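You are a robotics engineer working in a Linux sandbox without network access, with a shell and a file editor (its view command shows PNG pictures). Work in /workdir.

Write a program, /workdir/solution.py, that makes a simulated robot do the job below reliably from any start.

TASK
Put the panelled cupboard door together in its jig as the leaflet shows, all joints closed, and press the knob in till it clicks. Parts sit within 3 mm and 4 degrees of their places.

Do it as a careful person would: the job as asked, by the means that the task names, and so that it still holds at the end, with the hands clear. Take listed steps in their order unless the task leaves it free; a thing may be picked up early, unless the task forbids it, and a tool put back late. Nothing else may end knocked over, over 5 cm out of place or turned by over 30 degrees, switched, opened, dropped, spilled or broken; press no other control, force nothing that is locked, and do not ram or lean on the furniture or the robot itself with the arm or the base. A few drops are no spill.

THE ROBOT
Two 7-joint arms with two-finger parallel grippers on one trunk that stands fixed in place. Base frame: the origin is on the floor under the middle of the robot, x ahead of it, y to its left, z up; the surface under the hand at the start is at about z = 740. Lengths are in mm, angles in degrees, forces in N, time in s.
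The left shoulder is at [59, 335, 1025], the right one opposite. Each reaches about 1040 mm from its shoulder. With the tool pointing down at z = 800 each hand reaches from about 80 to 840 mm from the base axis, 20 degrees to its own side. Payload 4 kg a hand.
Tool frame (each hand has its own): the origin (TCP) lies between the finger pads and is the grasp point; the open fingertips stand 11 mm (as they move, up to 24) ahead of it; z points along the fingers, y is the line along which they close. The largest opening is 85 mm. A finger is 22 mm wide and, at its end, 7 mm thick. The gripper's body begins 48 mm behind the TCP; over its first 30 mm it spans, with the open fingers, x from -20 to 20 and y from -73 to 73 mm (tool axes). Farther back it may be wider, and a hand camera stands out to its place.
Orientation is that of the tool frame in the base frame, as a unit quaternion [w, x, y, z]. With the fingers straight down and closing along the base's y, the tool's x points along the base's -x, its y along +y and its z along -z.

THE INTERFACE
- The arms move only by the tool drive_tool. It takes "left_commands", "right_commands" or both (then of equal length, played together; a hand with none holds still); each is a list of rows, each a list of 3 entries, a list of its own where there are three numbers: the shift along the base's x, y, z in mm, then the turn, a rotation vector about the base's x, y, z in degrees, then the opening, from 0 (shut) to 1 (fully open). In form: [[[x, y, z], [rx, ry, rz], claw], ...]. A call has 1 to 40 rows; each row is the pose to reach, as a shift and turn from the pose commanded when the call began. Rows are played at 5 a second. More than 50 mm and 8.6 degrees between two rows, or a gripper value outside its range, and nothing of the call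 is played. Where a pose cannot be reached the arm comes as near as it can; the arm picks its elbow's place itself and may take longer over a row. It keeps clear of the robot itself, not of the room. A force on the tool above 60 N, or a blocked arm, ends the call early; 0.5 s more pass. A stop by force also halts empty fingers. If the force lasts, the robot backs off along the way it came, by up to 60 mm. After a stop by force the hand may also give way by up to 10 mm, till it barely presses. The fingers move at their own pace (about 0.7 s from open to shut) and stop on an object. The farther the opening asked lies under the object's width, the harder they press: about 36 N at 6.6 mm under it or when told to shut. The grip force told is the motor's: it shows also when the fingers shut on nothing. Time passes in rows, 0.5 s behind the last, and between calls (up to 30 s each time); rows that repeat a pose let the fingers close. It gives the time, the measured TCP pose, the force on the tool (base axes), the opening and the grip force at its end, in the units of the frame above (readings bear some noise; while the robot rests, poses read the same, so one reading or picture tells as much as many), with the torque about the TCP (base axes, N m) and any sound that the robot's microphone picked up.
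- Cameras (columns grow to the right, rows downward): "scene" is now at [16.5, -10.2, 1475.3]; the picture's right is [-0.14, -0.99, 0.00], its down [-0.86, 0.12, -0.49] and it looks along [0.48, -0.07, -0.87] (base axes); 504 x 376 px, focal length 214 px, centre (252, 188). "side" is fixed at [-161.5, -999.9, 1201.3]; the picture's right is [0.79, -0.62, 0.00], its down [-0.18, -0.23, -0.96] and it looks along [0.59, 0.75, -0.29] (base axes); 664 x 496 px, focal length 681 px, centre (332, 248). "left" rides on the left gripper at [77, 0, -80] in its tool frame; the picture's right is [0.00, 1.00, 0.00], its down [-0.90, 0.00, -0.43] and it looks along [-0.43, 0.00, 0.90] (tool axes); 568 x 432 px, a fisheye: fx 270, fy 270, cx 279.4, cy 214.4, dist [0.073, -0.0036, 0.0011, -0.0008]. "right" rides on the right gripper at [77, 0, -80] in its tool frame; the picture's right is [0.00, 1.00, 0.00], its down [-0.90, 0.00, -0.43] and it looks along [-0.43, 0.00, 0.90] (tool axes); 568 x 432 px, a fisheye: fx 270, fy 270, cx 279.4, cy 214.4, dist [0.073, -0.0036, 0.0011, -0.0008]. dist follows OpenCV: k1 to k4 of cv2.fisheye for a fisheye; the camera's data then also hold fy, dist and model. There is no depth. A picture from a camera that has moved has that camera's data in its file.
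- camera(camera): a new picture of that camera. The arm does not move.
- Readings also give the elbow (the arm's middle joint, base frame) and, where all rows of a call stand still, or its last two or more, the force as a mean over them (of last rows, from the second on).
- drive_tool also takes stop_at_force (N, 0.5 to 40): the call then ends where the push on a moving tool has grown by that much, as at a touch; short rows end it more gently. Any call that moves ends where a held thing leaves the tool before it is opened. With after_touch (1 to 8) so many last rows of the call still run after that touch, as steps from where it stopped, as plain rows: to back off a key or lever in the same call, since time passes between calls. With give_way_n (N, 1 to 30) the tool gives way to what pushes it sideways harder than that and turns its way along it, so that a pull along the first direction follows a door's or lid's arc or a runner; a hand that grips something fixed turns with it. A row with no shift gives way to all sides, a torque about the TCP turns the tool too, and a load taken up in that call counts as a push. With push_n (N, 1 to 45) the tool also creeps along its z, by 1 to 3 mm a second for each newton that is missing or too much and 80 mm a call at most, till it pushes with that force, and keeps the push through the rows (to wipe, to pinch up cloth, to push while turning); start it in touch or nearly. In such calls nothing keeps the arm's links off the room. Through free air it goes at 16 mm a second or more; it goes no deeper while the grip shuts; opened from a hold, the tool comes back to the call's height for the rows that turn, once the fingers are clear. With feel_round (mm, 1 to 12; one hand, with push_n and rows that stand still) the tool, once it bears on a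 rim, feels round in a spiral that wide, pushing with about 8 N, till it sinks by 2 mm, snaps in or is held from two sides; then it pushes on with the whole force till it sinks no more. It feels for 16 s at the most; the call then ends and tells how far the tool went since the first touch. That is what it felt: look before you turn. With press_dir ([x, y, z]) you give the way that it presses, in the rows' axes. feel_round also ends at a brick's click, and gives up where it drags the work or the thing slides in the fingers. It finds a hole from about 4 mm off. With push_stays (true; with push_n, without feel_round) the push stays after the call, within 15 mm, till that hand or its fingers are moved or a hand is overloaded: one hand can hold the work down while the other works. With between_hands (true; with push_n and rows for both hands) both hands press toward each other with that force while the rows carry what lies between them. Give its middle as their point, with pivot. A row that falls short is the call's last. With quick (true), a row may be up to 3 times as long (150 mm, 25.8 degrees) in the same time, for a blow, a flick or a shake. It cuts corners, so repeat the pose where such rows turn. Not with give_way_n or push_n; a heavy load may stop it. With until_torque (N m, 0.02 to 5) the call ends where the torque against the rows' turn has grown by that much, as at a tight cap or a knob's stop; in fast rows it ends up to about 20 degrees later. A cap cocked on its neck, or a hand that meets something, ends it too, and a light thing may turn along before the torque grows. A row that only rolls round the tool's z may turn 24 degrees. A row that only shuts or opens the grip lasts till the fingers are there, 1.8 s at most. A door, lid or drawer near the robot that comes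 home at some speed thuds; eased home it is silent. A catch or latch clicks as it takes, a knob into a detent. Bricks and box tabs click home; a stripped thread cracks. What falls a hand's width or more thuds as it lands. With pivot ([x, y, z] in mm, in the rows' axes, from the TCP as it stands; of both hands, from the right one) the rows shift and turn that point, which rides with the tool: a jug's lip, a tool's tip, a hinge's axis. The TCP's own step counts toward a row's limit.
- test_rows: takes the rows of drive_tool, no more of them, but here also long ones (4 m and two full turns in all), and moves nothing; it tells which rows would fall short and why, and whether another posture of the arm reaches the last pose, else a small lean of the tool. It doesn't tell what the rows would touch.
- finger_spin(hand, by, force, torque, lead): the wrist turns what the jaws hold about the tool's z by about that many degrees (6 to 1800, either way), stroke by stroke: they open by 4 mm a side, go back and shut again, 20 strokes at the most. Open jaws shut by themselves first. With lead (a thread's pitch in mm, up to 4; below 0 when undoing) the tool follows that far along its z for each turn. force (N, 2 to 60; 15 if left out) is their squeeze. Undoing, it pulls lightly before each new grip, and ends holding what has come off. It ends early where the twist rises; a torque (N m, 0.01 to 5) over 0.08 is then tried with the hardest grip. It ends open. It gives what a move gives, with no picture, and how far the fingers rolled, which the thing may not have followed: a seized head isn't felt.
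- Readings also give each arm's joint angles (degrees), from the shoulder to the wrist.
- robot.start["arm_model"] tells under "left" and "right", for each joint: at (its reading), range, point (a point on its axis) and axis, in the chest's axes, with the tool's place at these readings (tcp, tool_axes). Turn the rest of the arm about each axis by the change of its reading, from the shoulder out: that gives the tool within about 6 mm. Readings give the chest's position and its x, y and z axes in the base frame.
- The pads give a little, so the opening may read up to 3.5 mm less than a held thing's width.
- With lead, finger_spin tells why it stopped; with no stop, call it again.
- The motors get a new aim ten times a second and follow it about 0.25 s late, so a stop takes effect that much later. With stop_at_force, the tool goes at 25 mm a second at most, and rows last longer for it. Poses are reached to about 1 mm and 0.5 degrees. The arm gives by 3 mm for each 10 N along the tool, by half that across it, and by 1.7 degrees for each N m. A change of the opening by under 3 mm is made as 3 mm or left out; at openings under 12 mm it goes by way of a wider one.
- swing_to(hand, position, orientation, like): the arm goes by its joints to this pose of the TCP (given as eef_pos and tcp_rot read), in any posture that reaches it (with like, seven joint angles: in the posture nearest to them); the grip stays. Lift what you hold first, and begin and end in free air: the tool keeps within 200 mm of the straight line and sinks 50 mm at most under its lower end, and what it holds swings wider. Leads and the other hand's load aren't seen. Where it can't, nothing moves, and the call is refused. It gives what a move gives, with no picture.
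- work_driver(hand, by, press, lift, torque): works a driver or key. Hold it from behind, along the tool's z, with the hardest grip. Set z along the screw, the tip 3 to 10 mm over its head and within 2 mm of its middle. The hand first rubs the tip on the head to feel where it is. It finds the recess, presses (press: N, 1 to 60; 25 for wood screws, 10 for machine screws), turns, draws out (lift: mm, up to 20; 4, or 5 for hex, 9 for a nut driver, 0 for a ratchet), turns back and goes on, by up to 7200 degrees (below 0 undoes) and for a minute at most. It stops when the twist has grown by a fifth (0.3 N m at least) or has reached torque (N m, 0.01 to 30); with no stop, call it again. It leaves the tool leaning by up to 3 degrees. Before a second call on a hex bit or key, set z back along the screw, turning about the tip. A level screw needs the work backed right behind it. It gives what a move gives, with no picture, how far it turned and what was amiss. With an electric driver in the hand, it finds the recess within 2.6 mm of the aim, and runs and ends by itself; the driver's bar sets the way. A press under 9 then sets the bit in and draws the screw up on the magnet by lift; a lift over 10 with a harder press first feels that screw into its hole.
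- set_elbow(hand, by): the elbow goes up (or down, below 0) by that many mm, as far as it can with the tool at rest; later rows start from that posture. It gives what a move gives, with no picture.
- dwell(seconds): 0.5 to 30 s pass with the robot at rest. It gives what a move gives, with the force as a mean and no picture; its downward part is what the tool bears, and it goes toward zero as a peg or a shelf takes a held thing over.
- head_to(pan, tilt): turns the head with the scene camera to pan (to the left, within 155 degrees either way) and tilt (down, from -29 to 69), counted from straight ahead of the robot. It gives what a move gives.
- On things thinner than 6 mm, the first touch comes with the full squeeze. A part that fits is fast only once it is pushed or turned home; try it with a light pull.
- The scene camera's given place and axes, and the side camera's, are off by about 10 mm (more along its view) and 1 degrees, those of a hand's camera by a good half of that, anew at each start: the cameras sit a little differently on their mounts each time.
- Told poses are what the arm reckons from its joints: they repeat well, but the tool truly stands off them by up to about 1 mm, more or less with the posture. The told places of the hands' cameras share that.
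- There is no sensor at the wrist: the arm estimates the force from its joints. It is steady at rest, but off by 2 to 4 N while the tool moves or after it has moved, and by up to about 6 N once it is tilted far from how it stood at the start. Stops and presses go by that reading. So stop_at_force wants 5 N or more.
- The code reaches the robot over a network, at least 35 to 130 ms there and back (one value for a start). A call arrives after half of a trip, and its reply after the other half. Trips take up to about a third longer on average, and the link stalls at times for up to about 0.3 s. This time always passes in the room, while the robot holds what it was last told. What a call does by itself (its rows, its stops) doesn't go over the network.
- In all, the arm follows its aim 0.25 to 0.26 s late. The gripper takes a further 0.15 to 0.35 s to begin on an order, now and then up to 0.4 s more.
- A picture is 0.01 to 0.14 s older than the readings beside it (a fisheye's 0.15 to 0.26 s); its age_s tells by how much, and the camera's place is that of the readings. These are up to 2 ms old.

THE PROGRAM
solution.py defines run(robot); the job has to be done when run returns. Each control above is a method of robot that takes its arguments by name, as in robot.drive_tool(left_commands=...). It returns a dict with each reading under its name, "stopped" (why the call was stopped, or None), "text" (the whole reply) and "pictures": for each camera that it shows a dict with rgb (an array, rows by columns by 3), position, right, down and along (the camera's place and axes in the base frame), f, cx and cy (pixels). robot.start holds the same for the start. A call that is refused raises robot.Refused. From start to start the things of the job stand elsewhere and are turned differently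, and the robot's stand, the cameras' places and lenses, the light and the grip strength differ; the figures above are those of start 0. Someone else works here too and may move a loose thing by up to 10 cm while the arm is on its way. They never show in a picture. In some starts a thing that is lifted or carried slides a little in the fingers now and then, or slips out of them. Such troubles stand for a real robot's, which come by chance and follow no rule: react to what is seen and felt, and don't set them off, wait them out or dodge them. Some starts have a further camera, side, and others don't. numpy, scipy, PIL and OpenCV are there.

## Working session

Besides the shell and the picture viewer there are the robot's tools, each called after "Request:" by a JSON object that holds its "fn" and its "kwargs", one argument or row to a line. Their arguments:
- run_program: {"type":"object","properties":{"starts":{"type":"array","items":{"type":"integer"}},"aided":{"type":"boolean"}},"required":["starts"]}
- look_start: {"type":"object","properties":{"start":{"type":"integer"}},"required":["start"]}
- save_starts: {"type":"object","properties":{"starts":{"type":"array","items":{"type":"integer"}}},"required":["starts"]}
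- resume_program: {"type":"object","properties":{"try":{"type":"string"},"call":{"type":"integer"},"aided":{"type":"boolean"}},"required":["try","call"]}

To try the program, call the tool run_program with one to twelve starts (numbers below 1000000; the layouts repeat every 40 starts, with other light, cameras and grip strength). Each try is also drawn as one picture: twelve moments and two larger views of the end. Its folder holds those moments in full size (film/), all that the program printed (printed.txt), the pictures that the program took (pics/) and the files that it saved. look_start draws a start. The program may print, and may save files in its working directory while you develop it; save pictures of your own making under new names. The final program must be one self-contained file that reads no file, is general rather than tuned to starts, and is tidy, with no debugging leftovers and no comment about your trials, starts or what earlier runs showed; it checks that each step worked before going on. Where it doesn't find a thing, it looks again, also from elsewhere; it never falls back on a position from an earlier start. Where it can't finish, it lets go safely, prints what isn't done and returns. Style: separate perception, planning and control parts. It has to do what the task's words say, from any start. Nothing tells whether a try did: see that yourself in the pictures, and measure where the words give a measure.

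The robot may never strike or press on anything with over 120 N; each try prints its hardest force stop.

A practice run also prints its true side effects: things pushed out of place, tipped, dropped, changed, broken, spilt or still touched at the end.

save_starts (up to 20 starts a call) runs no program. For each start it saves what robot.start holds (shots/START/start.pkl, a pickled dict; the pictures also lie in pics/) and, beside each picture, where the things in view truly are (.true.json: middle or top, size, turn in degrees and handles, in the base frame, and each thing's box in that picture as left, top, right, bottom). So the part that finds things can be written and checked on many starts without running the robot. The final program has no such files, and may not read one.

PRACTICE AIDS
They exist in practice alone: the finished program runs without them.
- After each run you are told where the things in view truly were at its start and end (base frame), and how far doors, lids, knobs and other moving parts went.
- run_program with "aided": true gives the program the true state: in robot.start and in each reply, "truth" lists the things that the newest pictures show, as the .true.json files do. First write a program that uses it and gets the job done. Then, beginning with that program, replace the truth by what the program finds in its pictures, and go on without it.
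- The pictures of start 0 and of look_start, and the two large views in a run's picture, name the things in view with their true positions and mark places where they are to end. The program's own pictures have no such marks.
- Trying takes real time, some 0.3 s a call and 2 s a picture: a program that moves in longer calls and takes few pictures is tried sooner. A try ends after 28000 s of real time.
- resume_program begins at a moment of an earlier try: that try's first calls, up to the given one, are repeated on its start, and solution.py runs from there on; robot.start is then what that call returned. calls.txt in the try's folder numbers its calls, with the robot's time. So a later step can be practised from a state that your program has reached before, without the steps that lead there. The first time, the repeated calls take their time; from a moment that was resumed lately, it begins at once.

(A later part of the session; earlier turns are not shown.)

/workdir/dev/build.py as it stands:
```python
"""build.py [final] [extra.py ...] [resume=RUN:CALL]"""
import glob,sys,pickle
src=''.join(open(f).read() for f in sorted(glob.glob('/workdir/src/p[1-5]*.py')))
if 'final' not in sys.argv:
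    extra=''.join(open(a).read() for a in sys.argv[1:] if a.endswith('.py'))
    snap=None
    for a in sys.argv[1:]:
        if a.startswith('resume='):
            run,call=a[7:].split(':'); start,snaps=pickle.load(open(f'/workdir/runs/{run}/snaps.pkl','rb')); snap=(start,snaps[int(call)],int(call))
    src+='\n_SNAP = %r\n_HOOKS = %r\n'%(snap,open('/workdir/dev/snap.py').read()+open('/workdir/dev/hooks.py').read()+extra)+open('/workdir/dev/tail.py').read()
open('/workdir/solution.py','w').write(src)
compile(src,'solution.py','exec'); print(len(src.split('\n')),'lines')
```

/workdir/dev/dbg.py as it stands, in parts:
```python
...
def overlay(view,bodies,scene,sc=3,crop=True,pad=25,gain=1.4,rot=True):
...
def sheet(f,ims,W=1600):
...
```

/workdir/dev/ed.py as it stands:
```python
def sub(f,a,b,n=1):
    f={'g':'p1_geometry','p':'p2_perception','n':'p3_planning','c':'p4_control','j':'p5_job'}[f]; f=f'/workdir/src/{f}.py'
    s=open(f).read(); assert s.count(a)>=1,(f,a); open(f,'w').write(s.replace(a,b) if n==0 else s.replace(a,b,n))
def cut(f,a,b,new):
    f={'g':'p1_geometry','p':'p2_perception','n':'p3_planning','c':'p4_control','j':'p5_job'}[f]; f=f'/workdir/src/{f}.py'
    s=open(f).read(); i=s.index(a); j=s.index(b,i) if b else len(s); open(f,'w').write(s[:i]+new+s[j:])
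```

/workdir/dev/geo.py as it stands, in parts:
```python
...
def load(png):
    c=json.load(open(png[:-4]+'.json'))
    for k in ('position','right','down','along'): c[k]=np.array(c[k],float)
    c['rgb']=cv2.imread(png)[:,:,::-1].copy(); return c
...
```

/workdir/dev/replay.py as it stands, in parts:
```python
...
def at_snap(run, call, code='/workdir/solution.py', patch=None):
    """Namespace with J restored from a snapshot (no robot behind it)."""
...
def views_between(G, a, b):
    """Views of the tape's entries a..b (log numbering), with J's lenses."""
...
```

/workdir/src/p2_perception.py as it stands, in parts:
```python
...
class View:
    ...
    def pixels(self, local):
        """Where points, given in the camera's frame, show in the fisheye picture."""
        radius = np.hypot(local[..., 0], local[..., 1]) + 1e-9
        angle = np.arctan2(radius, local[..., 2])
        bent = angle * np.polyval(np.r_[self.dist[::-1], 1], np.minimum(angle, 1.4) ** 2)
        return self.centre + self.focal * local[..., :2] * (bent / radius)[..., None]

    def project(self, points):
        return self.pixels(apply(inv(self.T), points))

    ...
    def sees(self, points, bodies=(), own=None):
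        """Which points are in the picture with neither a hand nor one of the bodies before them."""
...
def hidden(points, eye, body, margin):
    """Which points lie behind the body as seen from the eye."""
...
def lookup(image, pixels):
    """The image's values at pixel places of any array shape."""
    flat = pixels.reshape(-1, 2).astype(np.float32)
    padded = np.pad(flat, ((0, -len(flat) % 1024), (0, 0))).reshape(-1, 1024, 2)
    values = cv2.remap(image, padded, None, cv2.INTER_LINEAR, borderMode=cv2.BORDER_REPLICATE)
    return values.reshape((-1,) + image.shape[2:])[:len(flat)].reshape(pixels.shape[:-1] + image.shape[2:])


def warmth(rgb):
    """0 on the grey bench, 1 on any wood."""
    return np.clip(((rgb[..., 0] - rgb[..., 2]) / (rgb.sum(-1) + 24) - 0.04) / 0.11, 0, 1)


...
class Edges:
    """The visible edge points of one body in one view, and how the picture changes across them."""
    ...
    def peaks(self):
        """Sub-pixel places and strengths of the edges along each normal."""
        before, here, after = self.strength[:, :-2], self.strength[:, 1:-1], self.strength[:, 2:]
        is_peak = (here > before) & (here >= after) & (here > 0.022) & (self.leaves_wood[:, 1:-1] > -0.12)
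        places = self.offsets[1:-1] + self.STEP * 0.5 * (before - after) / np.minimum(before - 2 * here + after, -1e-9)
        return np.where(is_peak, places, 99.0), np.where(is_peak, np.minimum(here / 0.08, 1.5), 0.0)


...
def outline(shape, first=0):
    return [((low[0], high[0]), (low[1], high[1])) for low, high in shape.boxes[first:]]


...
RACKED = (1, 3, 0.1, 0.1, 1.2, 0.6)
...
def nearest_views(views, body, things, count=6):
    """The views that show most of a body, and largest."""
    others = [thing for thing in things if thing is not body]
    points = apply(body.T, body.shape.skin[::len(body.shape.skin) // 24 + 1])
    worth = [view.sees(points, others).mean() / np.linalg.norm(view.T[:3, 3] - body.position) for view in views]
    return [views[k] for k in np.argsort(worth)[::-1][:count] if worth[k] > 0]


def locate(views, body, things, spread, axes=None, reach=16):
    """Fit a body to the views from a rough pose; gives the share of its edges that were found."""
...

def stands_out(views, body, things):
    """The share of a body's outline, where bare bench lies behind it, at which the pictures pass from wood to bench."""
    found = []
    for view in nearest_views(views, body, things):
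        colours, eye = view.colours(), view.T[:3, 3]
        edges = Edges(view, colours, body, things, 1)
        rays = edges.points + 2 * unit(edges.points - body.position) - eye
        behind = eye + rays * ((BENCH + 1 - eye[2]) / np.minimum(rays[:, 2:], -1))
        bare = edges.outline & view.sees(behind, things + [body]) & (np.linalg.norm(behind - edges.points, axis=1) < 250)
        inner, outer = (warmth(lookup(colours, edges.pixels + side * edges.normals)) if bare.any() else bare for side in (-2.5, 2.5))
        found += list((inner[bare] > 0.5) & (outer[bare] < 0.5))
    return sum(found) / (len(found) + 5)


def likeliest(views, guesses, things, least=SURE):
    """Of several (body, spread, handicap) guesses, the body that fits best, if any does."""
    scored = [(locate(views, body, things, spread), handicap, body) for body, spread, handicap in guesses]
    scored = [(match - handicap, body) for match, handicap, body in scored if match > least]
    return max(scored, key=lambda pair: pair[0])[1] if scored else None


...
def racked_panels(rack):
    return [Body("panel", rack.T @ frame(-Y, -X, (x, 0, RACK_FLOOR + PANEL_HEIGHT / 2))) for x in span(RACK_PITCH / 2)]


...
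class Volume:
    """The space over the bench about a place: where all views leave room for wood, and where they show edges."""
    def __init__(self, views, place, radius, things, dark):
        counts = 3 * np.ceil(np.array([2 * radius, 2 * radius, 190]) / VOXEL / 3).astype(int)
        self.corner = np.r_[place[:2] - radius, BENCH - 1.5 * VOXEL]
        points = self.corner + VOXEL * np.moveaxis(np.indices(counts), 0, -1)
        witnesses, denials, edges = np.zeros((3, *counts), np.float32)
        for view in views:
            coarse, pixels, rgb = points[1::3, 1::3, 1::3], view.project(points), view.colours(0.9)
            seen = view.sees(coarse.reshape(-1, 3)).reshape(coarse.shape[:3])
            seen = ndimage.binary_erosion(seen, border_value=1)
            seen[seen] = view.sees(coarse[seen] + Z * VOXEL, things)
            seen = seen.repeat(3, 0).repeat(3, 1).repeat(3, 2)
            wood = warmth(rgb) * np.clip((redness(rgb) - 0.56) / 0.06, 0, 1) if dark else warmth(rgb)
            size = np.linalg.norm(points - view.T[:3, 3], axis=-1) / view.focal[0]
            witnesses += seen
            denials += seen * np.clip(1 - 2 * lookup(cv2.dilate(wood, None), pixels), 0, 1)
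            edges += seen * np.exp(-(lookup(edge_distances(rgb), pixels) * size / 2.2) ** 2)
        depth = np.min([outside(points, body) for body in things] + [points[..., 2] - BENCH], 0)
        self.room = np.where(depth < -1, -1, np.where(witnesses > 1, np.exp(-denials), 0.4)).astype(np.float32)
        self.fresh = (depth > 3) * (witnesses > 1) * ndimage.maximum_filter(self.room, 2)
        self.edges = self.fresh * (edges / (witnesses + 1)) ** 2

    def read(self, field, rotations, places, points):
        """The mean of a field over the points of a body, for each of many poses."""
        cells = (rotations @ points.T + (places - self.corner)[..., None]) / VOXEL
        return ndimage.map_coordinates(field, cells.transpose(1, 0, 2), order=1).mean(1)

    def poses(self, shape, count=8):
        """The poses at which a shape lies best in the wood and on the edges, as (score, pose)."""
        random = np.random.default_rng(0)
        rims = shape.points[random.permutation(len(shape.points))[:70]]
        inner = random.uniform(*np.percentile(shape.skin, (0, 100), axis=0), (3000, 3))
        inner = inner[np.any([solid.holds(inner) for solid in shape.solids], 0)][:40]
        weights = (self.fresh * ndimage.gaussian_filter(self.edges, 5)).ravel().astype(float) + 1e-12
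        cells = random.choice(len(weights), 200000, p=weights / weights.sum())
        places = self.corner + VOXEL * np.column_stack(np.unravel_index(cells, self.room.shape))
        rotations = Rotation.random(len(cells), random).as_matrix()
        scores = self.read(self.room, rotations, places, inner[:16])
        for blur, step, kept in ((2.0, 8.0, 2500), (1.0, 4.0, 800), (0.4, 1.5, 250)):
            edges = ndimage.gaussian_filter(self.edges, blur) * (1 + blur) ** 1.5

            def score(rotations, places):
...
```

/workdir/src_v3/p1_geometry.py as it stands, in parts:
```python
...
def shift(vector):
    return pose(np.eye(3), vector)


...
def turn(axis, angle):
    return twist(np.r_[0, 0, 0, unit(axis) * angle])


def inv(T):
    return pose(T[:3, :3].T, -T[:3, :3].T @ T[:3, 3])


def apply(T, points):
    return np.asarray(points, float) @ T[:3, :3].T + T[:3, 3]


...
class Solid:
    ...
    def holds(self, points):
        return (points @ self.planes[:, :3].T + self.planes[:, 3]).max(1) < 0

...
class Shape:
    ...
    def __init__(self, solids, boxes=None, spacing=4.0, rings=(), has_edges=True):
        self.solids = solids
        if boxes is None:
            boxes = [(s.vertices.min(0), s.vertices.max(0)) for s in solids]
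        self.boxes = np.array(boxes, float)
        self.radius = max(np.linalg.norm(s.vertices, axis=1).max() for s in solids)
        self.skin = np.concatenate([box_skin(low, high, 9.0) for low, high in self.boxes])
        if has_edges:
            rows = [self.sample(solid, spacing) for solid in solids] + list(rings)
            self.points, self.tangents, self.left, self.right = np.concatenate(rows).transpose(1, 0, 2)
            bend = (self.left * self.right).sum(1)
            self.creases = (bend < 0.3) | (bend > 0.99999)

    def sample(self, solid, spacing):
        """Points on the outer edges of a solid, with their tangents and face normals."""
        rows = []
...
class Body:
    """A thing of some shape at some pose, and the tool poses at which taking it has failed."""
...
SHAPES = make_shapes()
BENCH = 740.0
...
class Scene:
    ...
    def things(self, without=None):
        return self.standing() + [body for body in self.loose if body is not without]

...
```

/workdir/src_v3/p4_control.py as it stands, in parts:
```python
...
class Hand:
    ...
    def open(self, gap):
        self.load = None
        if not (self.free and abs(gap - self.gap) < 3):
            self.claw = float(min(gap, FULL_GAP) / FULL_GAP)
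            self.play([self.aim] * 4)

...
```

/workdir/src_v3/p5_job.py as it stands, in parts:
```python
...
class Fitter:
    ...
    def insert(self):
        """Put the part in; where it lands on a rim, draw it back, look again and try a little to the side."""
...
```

View /tmp/o.png

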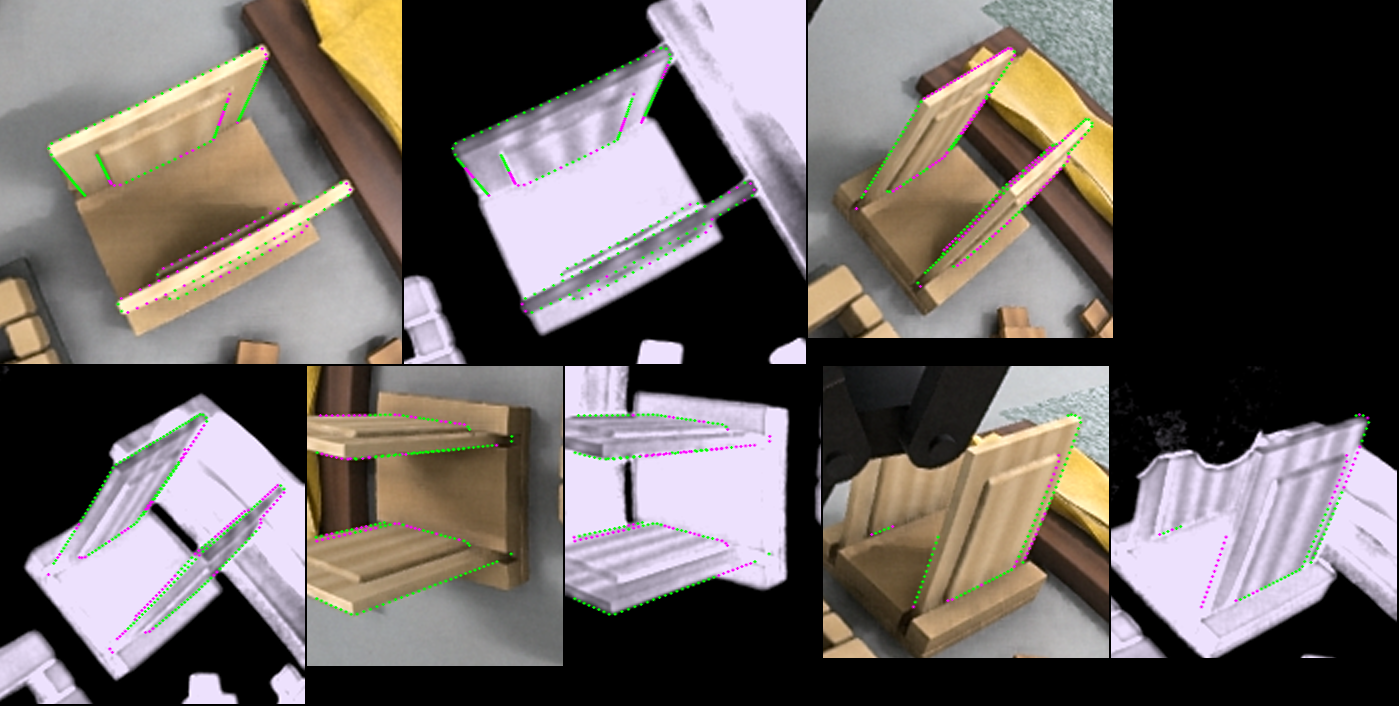

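```bash
cd /workdir; python - <<'EOF'
import sys; sys.path.insert(0,'dev')
from ed import *
cut('p','def stands_out(','def likeliest(','''def presence(views, body, things):
    """How surely the views show a body at its pose: wood all over it, and edges round its outer outline."""
    others, filled, rimmed = [thing for thing in things if thing is not body], [], []
    for view in views:
        colours, eye = view.colours(), view.T[:3, 3]
        edges = Edges(view, colours, body, things, 4)
        inner = apply(body.T, body.shape.core)
        inner = inner[view.sees(inner, others)]
        if len(edges.points) and len(inner):
            outer = edges.outline & ~hidden(3 * edges.points - 2 * eye, eye, body, -0.7)
            slack = np.maximum(1.3, 1.1 * np.linalg.norm(edges.gradient, axis=1))
            rimmed.append(np.column_stack([np.abs(edges.peaks()[0]).min(1) < slack, edges.weight])[outer])
            filled.append(warmth(lookup(colours, view.project(inner))) > 0.12)
    if not filled:
        return 0.0
    found, weights = np.concatenate(rimmed).T
    return float(found @ weights / (weights.sum() + 3) * np.concatenate(filled).mean() ** 3)


''')
sub('g','''            self.creases = (bend < 0.3) | (bend > 0.99999)
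''','''            self.creases = (bend < 0.3) | (bend > 0.99999)
            core = np.random.default_rng(0).uniform(self.skin.min(0), self.skin.max(0), (3000, 3))
            self.core = core[np.any([solid.holds(core) for solid in solids], 0)][:120]
''')
sub('p','''        inner = random.uniform(*np.percentile(shape.skin, (0, 100), axis=0), (3000, 3))
        inner = inner[np.any([solid.holds(inner) for solid in shape.solids], 0)][:40]
''','''        inner = shape.core[:40]
''')
EOF
python dev/build.py >/dev/null
cat > /tmp/a.py <<'EOF'
import sys,pickle,glob,os; sys.path.insert(0,'/workdir/dev')
from replay import *
for run in sorted(os.path.basename(p) for p in glob.glob('/workdir/runs/02[01]_*'))[::2]+['021_start57']:
    st,snaps=pickle.load(open(f'/workdir/runs/{run}/snaps.pkl','rb'))
    k=min(snaps); G=at_snap(run,k); globals().update(G); sc=J.scene
    V=views_between(G,1,k)[:18]
    k2=sorted(snaps)[min(1,len(snaps)-1)]; G['_restore'](J.rig,sc,snaps[k2])
    sc.loose=[b for b in sc.loose if b.kind!='panel']; out=[]
    pr=lambda p: round(presence(nearest_views(V,p,sc.things()),p,sc.things()),2)
    for p in racked_panels(sc.rack):
        m=locate(V,p,sc.things(),RACKED); s=pr(p); sc.loose.append(p); out.append((round(m,2),s))
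    bad=[]
    for p in sc.loose[-2:]:
        T=p.T
        for d in (shift(12*X),turn(Z,90),shift(6*Z),turn(X,8),shift(35*Z)):
            p.T=T@d; bad.append(pr(p))
        p.T=T
    print(run,len(V),out,'false',bad,'others',[(p.kind[0],pr(p)) for p in sc.loose[:-2]])
EOF
python /tmp/a.py
```

```text
<function run at 0x7f13527202c0> 16 [(0.58, 0.58), (0.68, 0.8)] false [0.39, 0.48, 0.5, 0.44, 0.02, 0.5, 0.26, 0.65, 0.46, 0.24] others [('d', 0.94), ('p', 0.99), ('m', 0.92), ('e', 0.86), ('e', 0.85), ('k', 0.85)]
<function run at 0x7f136b800b80> 17 [(0.62, 0.6), (0.72, 0.9)] false [0.28, 0.39, 0.67, 0.41, 0.04, 0.48, 0.3, 0.73, 0.43, 0.18] others [('p', 0.98), ('d', 0.97), ('e', 0.91), ('e', 0.9), ('m', 0.92), ('k', 0.65)]
<function run at 0x7f134ff29620> 15 [(0.54, 0.56), (0.67, 0.82)] false [0.31, 0.42, 0.46, 0.5, 0.04, 0.54, 0.23, 0.67, 0.49, 0.2] others [('p', 0.98), ('d', 0.99), ('e', 0.86), ('e', 0.92), ('m', 0.93), ('k', 0.97)]
<function run at 0x7f134f8558a0> 15 [(0.49, 0.51), (0.68, 0.83)] false [0.32, 0.44, 0.4, 0.53, 0.03, 0.42, 0.22, 0.46, 0.41, 0.2] others []
<function run at 0x7f134f3f6de0> 16 [(0.58, 0.59), (0.67, 0.8)] false [0.34, 0.46, 0.43, 0.53, 0.01, 0.29, 0.23, 0.38, 0.39, 0.19] others [('d', 0.87), ('p', 0.95), ('e', 0.95), ('e', 0.94), ('m', 0.92), ('k', 0.87)]
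<function run at 0x7f134f367b00> 17 [(0.47, 0.49), (0.69, 0.89)] false [0.25, 0.34, 0.59, 0.5, 0.02, 0.52, 0.23, 0.74, 0.39, 0.24] others [('p', 0.92), ('d', 0.93), ('e', 0.95), ('m', 0.91), ('e', 0.93), ('k', 0.96)]
<function run at 0x7f134f0289a0> 17 [(0.57, 0.61), (0.63, 0.85)] false [0.28, 0.22, 0.46, 0.34, 0.03, 0.26, 0.29, 0.32, 0.29, 0.17] others [('p', 0.96), ('d', 0.9), ('e', 0.88), ('m', 0.87), ('e', 0.85), ('k', 0.7)]
<function run at 0x7f134e8356c0> 15 [(0.6, 0.61), (0.63, 0.8)] false [0.39, 0.49, 0.49, 0.41, 0.03, 0.44, 0.39, 0.49, 0.35, 0.28] others [('p', 0.99), ('d', 0.98), ('m', 0.86), ('e', 0.85), ('e', 0.88), ('k', 0.79)]
<function run at 0x7f134f8a3600> 15 [(0.56, 0.58), (0.66, 0.83)] false [0.35, 0.47, 0.38, 0.5, 0.01, 0.39, 0.25, 0.46, 0.39, 0.18] others [('p', 0.98), ('d', 0.98), ('e', 0.97), ('m', 0.97), ('e', 0.79), ('k', 0.84)]
<function run at 0x7f134f4ea980> 16 [(0.49, 0.56), (0.63, 0.8)] false [0.39, 0.42, 0.29, 0.32, 0.01, 0.32, 0.26, 0.38, 0.39, 0.24] others []
```

```bash
cd /workdir; cat > /tmp/b.py <<'EOF'
import sys,pickle,glob,os; sys.path.insert(0,'/workdir/dev')
from replay import *
R=sys.argv[1]
st,snaps=pickle.load(open(f'/workdir/runs/{R}/snaps.pkl','rb'))
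k=min(snaps); G=at_snap(R,k); globals().update(G)
sc=J.scene; V=views_between(G,1,k)[:18]
sc.loose=[b for b in sc.loose if b.kind!='panel']
P=racked_panels(sc.rack); sc.loose+=P
for p in P: print(locate(V,p,sc.things(),RACKED),p.position-sc.rack.position,p.T[:3,1])
ims=[]
for v in nearest_views(V,P[0],sc.things())[:6]:
    ims.append(overlay(v,P[:1],sc.things(),sc=3,pad=10,gain=1.1)); print(v.n,v.offset,v.T[:3,3]-P[0].position)
sheet('/tmp/o.png',ims,1400)
EOF
python /tmp/b.py 021_start54
```

```text
0.4680746956646558 [-35.22   1.62  68.5 ] [-0. -0.  1.]
0.6926979881172848 [34.61  0.45 68.48] [-0.  0.  1.]
20 [ 0.19  0.11 -0.08 -0.01  0.05  0.04] [-37.29 -60.27 268.34]
23 [ 0.11 -0.    0.07 -0.    0.05  0.01] [-56.76 209.17 264.72]
43 [ 0.09  0.09 -0.07 -0.02  0.03  0.02] [-40.3  261.46 205.34]
67 [ 0.07  0.01 -0.03  0.01  0.02 -0.01] [-44.89 270.22 213.06]
26 [-0.14  0.16 -0.11 -0.08 -0.07  0.01] [-287.63  178.62  297.93]
49 [-0.09 -0.05 -0.17  0.02 -0.06  0.02] [-137.79  270.14  179.39]
```

View /tmp/o.png

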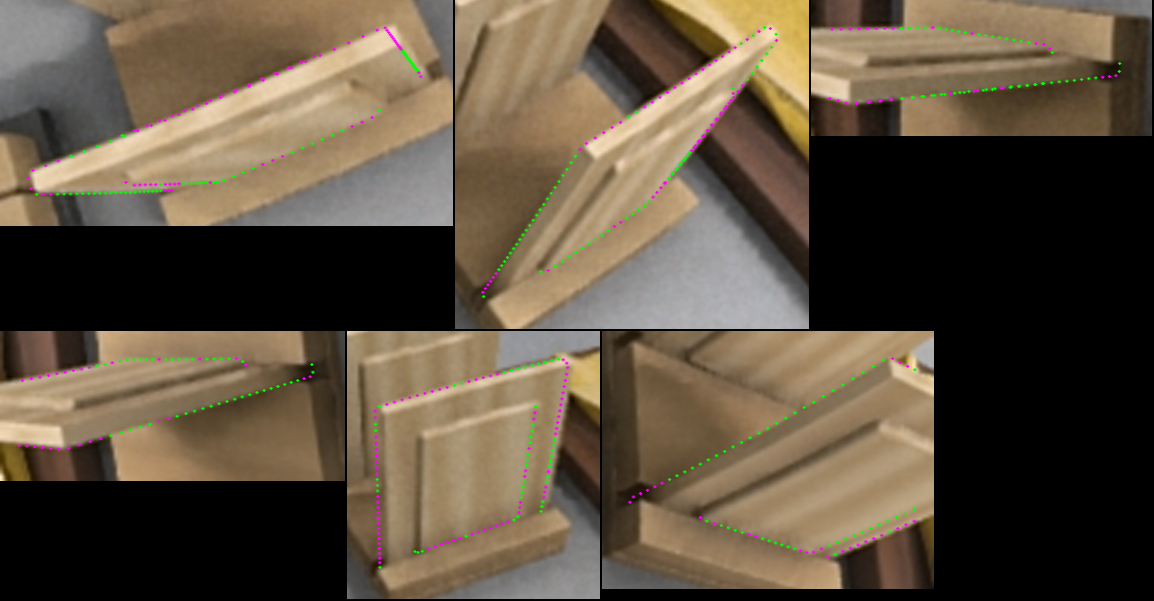

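```bash
cd /workdir; cat > /tmp/c.py <<'EOF'
import sys,pickle,glob,os; sys.path.insert(0,'/workdir/dev')
from replay import *
import numpy as np
cases=[]
for R,a,b in [('021_start54',1,0),('021_start57',1,0),('020_start46',1,0),('021_start48',330,364),('021_start59',1,0)]:
    st,snaps=pickle.load(open(f'/workdir/runs/{R}/snaps.pkl','rb'))
    k=min(snaps); G=at_snap(R,k); sc=G['J'].scene; V=views_between(G,a,b or k)[:18]
    sc.loose=[]; P=G['racked_panels'](sc.rack); sc.loose+=P
    for p in P:
        G['locate'](V,p,sc.things(),G['RACKED']); cases.append((G,G['nearest_views'](V,p,sc.things(),5),p,sc,p.T.copy()))
def shape(G,x):
    block,span=G['block'],G['span']
    w,h,t,c,fw,fh,ft,fc=x
    s=G['Shape']([block(span(w),span(h),span(t),c),block(span(fw),span(fh),span(ft),fc)],G['SHAPES']['panel'].boxes); s.creases[:]=False; return s
def score(x):
    out=[]; 
    for G,V,p,sc,T in cases:
        s=shape(G,x); p.shape=s; p.T=T.copy()
        for v in V: v.offset=np.zeros(6)
        f=G['Free'](p,(1,3,0.3,0.1,1.2,0.6)); G['fit'](V,[f],sc.things())
        m=[]
        for v in V:
            e=G['Edges'](v,v.colours(),p,sc.things(),3)
            if len(e.points): pl,stn=e.peaks(); m.append(np.column_stack([(np.minimum(stn,1)*np.exp(-(pl/0.8)**2)).max(1),e.weight]))
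        m=np.concatenate(m); out.append((m[:,0]@m[:,1]/m[:,1].sum(),f.match))
    return np.array(out)
x=np.array([51.8,59.4,3,0.0,34.5,43,7,2.6]); r=score(x); print(x,r.mean(0).round(3),r[:,1].round(2),flush=True); best=r.mean(0)[0]
for x2 in ([53,60.5,3,1.3,34.5,43,7,2.6],[52.5,60,2.3,0,34.5,43,7,2.6],[52.5,60,2.5,0.8,34.5,43,7,2.6],[53,60.5,2.8,1.6,34.5,43,7,2.6]):
    r=score(x2); print(x2,r.mean(0).round(3),flush=True)
    if r.mean(0)[0]>best: best,x=r.mean(0)[0],np.array(x2,float)
for step in (0.5,0.25):
  for k in range(8):
    for sgn in (1,-1):
        moved=False
        while True:
            y=x.copy(); y[k]+=sgn*step*(2 if k in(4,5) else 1)
            if y[3]<0 or y[3]>=y[2]: break
            r=score(y)
            if r.mean(0)[0]>best+0.001: best,x,moved=r.mean(0)[0],y,True; print(x,r.mean(0).round(3),r[:,1].round(2),flush=True)
            else: break
        if moved: break
EOF
timeout 560 python /tmp/c.py
```

```text
[51.8 59.4  3.   0.  34.5 43.   7.   2.6] [0.48 0.61] [0.45 0.69 0.48 0.65 0.54 0.67 0.72 0.72 0.53 0.65]
[53, 60.5, 3, 1.3, 34.5, 43, 7, 2.6] [0.49 0.62]
[52.5, 60, 2.3, 0, 34.5, 43, 7, 2.6] [0.46 0.59]
[52.5, 60, 2.5, 0.8, 34.5, 43, 7, 2.6] [0.45 0.59]
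[53, 60.5, 2.8, 1.6, 34.5, 43, 7, 2.6] [0.47 0.6 ]
[53.  60.   3.   1.3 34.5 43.   7.   2.6] [0.49 0.61] [0.45 0.71 0.44 0.65 0.56 0.69 0.73 0.74 0.51 0.64]
[53.  59.5  3.   1.3 34.5 43.   7.   2.6] [0.49 0.62] [0.47 0.71 0.42 0.65 0.57 0.69 0.74 0.73 0.51 0.67]
[53.  59.5  3.   1.3 33.5 43.   7.   2.6] [0.49 0.63] [0.43 0.76 0.42 0.68 0.57 0.73 0.75 0.75 0.51 0.69]
[53.   59.5   3.25  1.3  33.5  43.    7.    2.6 ] [0.49 0.64] [0.43 0.76 0.46 0.69 0.56 0.74 0.76 0.73 0.52 0.7 ]
[53.   59.5   3.25  1.3  33.   43.    7.    2.6 ] [0.5  0.63] [0.43 0.78 0.46 0.7  0.55 0.75 0.7  0.73 0.52 0.71]
```

```bash
cd /workdir; cat > /tmp/c2.py <<'EOF'
import sys,pickle,glob,os; sys.path.insert(0,'/workdir/dev')
from replay import *
import numpy as np
for R,a,b in [('021_start54',1,0),('021_start57',1,0)]:
    st,snaps=pickle.load(open(f'/workdir/runs/{R}/snaps.pkl','rb'))
    k=min(snaps); G=at_snap(R,k); globals().update(G); sc=J.scene; V=views_between(G,a,b or k)[:18]
    sc.loose=[]; P=racked_panels(sc.rack); sc.loose+=P
    for p in P[:1]:
        p.T=racked_panels(sc.rack)[0].T
        for v in nearest_views(V,p,sc.things(),6):
            e=Edges(v,v.colours(),p,sc.things(),4); pl,stn=e.peaks(); L=apply(inv(p.T),e.points); out=[]
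            for nm,m in dict(top=L[:,1]>59,sideA=(L[:,0]>51)&(L[:,1]<59),sideB=(L[:,0]<-51)&(L[:,1]<59),field=(np.abs(L[:,0])<40)&(L[:,1]<50)).items():
                for f in (1,-1):
                    mm=m&(f*L[:,2]>0)
                    if mm.sum()>5:
                        prof=e.strength[mm].mean(0); out.append('%s%+d %.1f(%.2f)'%(nm,f,e.offsets[prof.argmax()],prof.max()))
            print(v.n,(v.T[:3,3]-p.position).round(),'r %.0f'%np.linalg.norm(e.pixels.mean(0)-v.centre),*out)
EOF
python /tmp/c2.py
```

```text
20 [-38. -59. 268.] r 154 top-1 -0.5(0.26) sideA-1 1.0(0.09) sideB+1 0.5(0.19) field+1 3.0(0.05) field-1 -1.0(0.28)
23 [-57. 211. 265.] r 169 top-1 0.0(0.27) sideA+1 0.5(0.23) sideB-1 0.0(0.11) field+1 0.5(0.13)
43 [-40. 263. 205.] r 238 sideB-1 0.5(0.15) field+1 0.0(0.14) field-1 0.5(0.17)
67 [-45. 272. 213.] r 245 top-1 -1.0(0.38) sideB-1 0.0(0.14) field+1 0.5(0.13)
26 [-288.  180.  298.] r 115 top-1 -0.5(0.14) sideA+1 1.0(0.25) sideB-1 -1.5(0.13) field+1 1.5(0.04)
49 [-138.  272.  179.] r 260 sideA+1 0.0(0.34) sideB-1 -4.0(0.10) field+1 3.5(0.15)
21 [ 12.  39. 269.] r 144 top+1 1.5(0.09) sideA-1 -1.0(0.15) sideB-1 -4.0(0.12) field+1 0.0(0.06) field-1 -0.5(0.13)
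24 [ -8. 309. 265.] r 235 top-1 -0.5(0.14) sideB-1 0.0(0.17) field+1 0.5(0.12) field-1 -2.5(0.18)
42 [-130.  276.  176.] r 261 sideA+1 0.0(0.28) sideB-1 0.5(0.07) field+1 3.0(0.13)
27 [-239.  279.  298.] r 135 top-1 0.0(0.15) sideB-1 -1.0(0.05) field+1 -1.0(0.03)
37 [-37. 268. 205.] r 241 sideB-1 0.0(0.15) field+1 1.5(0.10) field-1 0.0(0.15)
59 [-37. 273. 210.] r 249 sideB-1 1.0(0.15) field+1 0.0(0.08) field-1 0.5(0.16)
```

```bash
cd /workdir; python - <<'EOF'
import sys; sys.path.insert(0,'dev')
from ed import *
sub('p','np.clip(1 - 2 * lookup(cv2.dilate(wood, None), pixels), 0, 1)','np.clip(1 - 3.5 * lookup(cv2.dilate(wood, None), pixels), 0, 1)')
EOF
python dev/build.py >/dev/null
cat > /tmp/d.py <<'EOF'
import sys,pickle,glob,os,time; sys.path.insert(0,'/workdir/dev')
from replay import *
R,k,a,b,px,py,nl=sys.argv[1],*map(int,sys.argv[2:8])
G=at_snap(R,k); globals().update(G); sc=J.scene; V=views_between(G,a,b)
pan=[p for p in sc.loose if p.kind=='panel']; sc.loose=[p for p in sc.loose if p.kind!='panel']
for p in racked_panels(sc.rack):
    m=locate(V,p,sc.things(),RACKED); s=presence(nearest_views(V,p,sc.things()),p,sc.things()); print('racked',round(m,2),round(s,2),p.position)
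    if nl and s>0.5: sc.loose.append(p)
place=np.array([px,py,765.]); things=sc.things(); kind='panel'; shape=SHAPES[kind]
views = nearest_views(V, Body(kind, shift(np.r_[place[:2], BENCH + 40])), things, 12)
t=time.time(); guesses = Volume(views, place, shape.radius + 85, things + sc.clutter, False).poses(shape); print(time.time()-t)
res=[]
for score,T in guesses:
    b=Body(kind,T); m=locate(views,b,things,(1.5,1.5,1.5)+(150/shape.radius,)*3); s=presence(nearest_views(views,b,things),b,things)
    print('%.2f %.2f %.2f'%(score,m,s),b.position,b.T[2,:3]); res.append((s+score,b))
b=max(res,key=lambda r:r[0])[1]
sheet('/tmp/o.png',[overlay(v,[b],things,sc=2,pad=30,gain=1.2) for v in nearest_views(views,b,things,6)],1400)
EOF
python /tmp/d.py 021_start50 306 306 370 638 -349 1
```

```text
racked 0.17 0.08 [ 613.66 -366.34  808.51]
racked 0.44 0.54 [ 685.24 -364.36  808.5 ]
4.507935523986816
0.95 0.41 0.48 [ 649.14 -401.7   817.35] [ 0.    0.82 -0.57]
0.92 0.36 0.44 [ 647.51 -401.85  817.05] [ 0.02 -0.85  0.52]
0.89 0.31 0.39 [ 644.72 -400.67  818.17] [-0.02 -0.88 -0.47]
0.88 0.32 0.42 [ 647.65 -401.11  817.3 ] [-0.04  0.83  0.55]
0.88 0.45 0.53 [ 649.93 -400.66  817.12] [-0.01  0.81  0.58]
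0.87 0.30 0.36 [ 642.76 -401.65  818.69] [-0.09 -0.82 -0.57]
0.87 0.43 0.51 [ 648.98 -400.53  817.27] [-0.01  0.83  0.56]
0.86 0.23 0.31 [ 647.65 -410.35  817.45] [ 0.23  0.8  -0.56]
```

View /tmp/o.png

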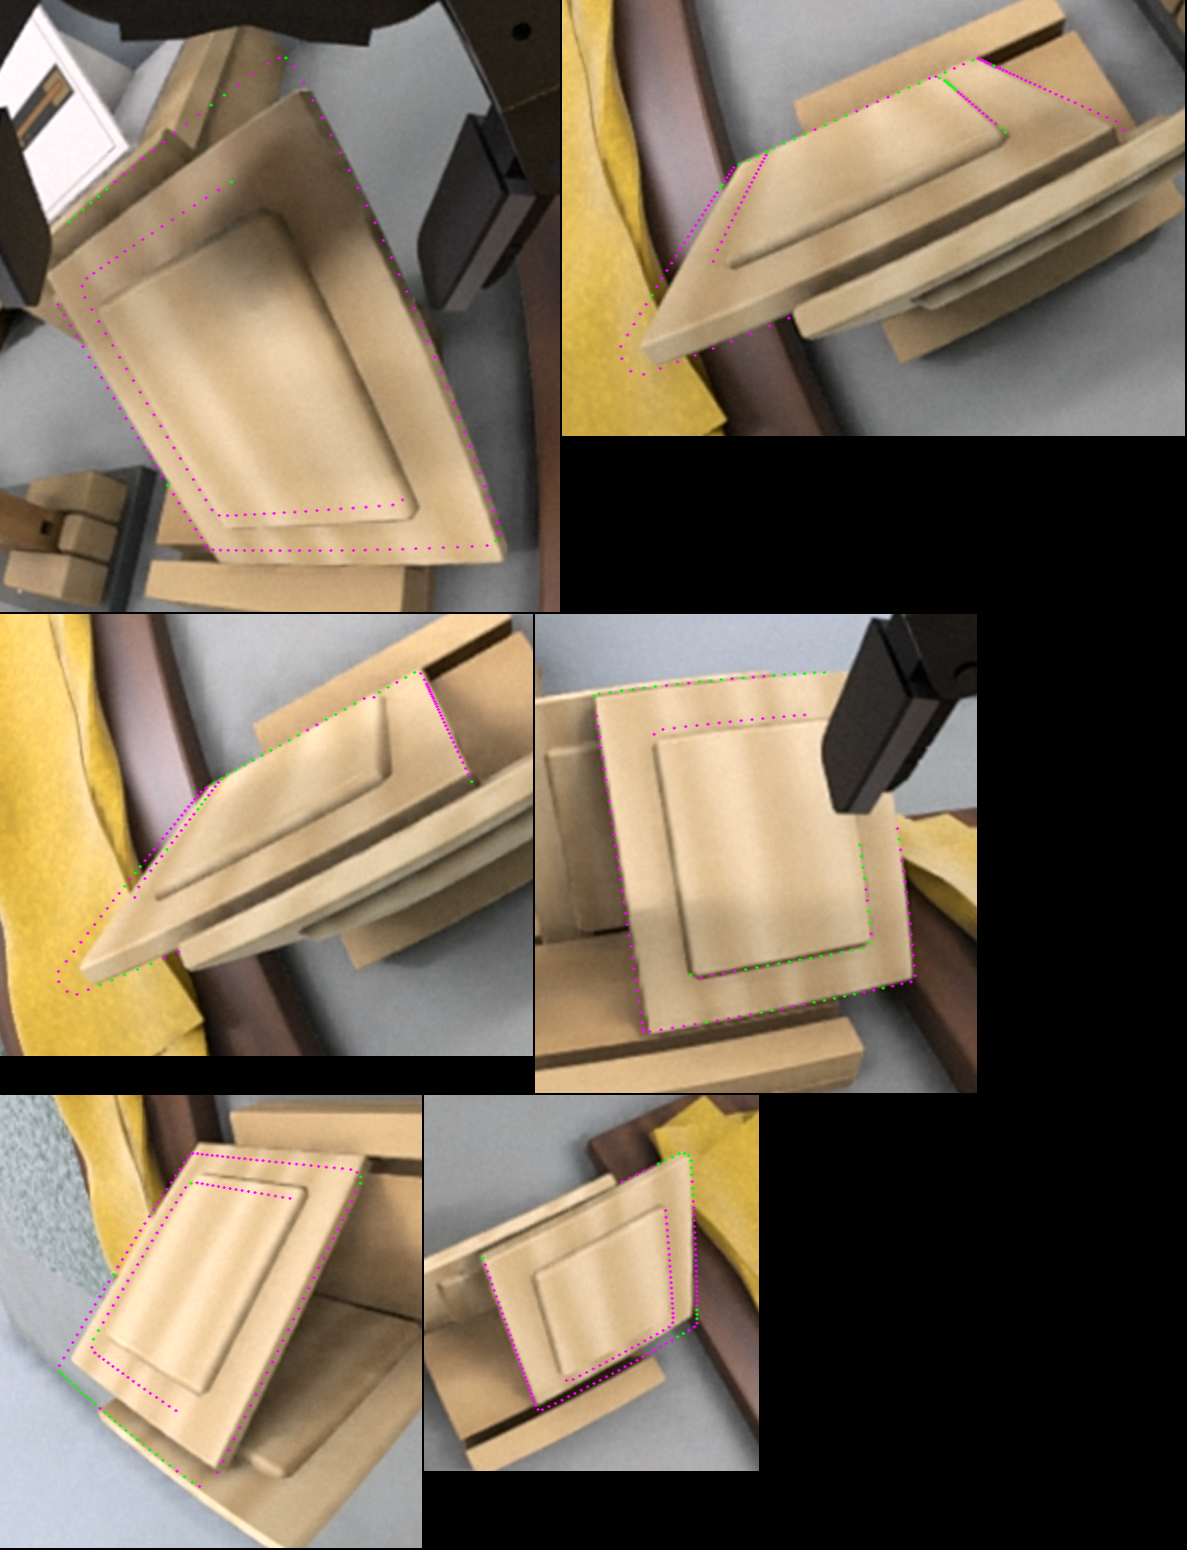

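```bash
cd /workdir; python - <<'EOF'
s=open('/tmp/d.py').read()
s=s.replace("b=Body(kind,T); m=locate(views,b,things,(1.5,1.5,1.5)+(150/shape.radius,)*3); s=","t=time.time(); b=Body(kind,T); ms=[]\n    for sp in (4,2.5): m=locate(views,b,things,(sp,)*3+(sp*80/shape.radius,)*3,reach=24); ms.append(round(m,2))\n    print(ms,round(time.time()-t,1),end=' '); s=")
open('/tmp/d.py','w').write(s)
EOF
python /tmp/d.py 021_start50 306 306 370 638 -349 1
```

```text
racked 0.17 0.08 [ 613.66 -366.34  808.51]
racked 0.44 0.54 [ 685.24 -364.36  808.5 ]
4.969657897949219
[0.52, 0.54] 0.4 0.95 0.54 0.55 [ 646.62 -401.41  810.29] [ 0.    0.82 -0.58]
[0.42, 0.43] 0.4 0.92 0.43 0.50 [ 649.27 -401.47  817.26] [ 0.   -0.83  0.56]
[0.44, 0.44] 0.3 0.89 0.44 0.50 [ 649.21 -401.33  817.21] [-0.   -0.83 -0.56]
[0.43, 0.43] 0.3 0.88 0.43 0.49 [ 649.18 -401.    817.39] [-0.    0.83  0.56]
[0.42, 0.43] 0.3 0.88 0.43 0.49 [ 649.16 -400.99  817.39] [-0.    0.83  0.56]
[0.32, 0.34] 0.3 0.87 0.34 0.38 [ 644.3  -403.3   822.75] [ 0.03 -0.76 -0.64]
[0.43, 0.44] 0.3 0.87 0.44 0.52 [ 649.11 -400.38  817.33] [-0.01  0.83  0.56]
[0.25, 0.23] 0.3 0.86 0.23 0.31 [ 643.79 -411.67  814.52] [ 0.25  0.75 -0.62]
```

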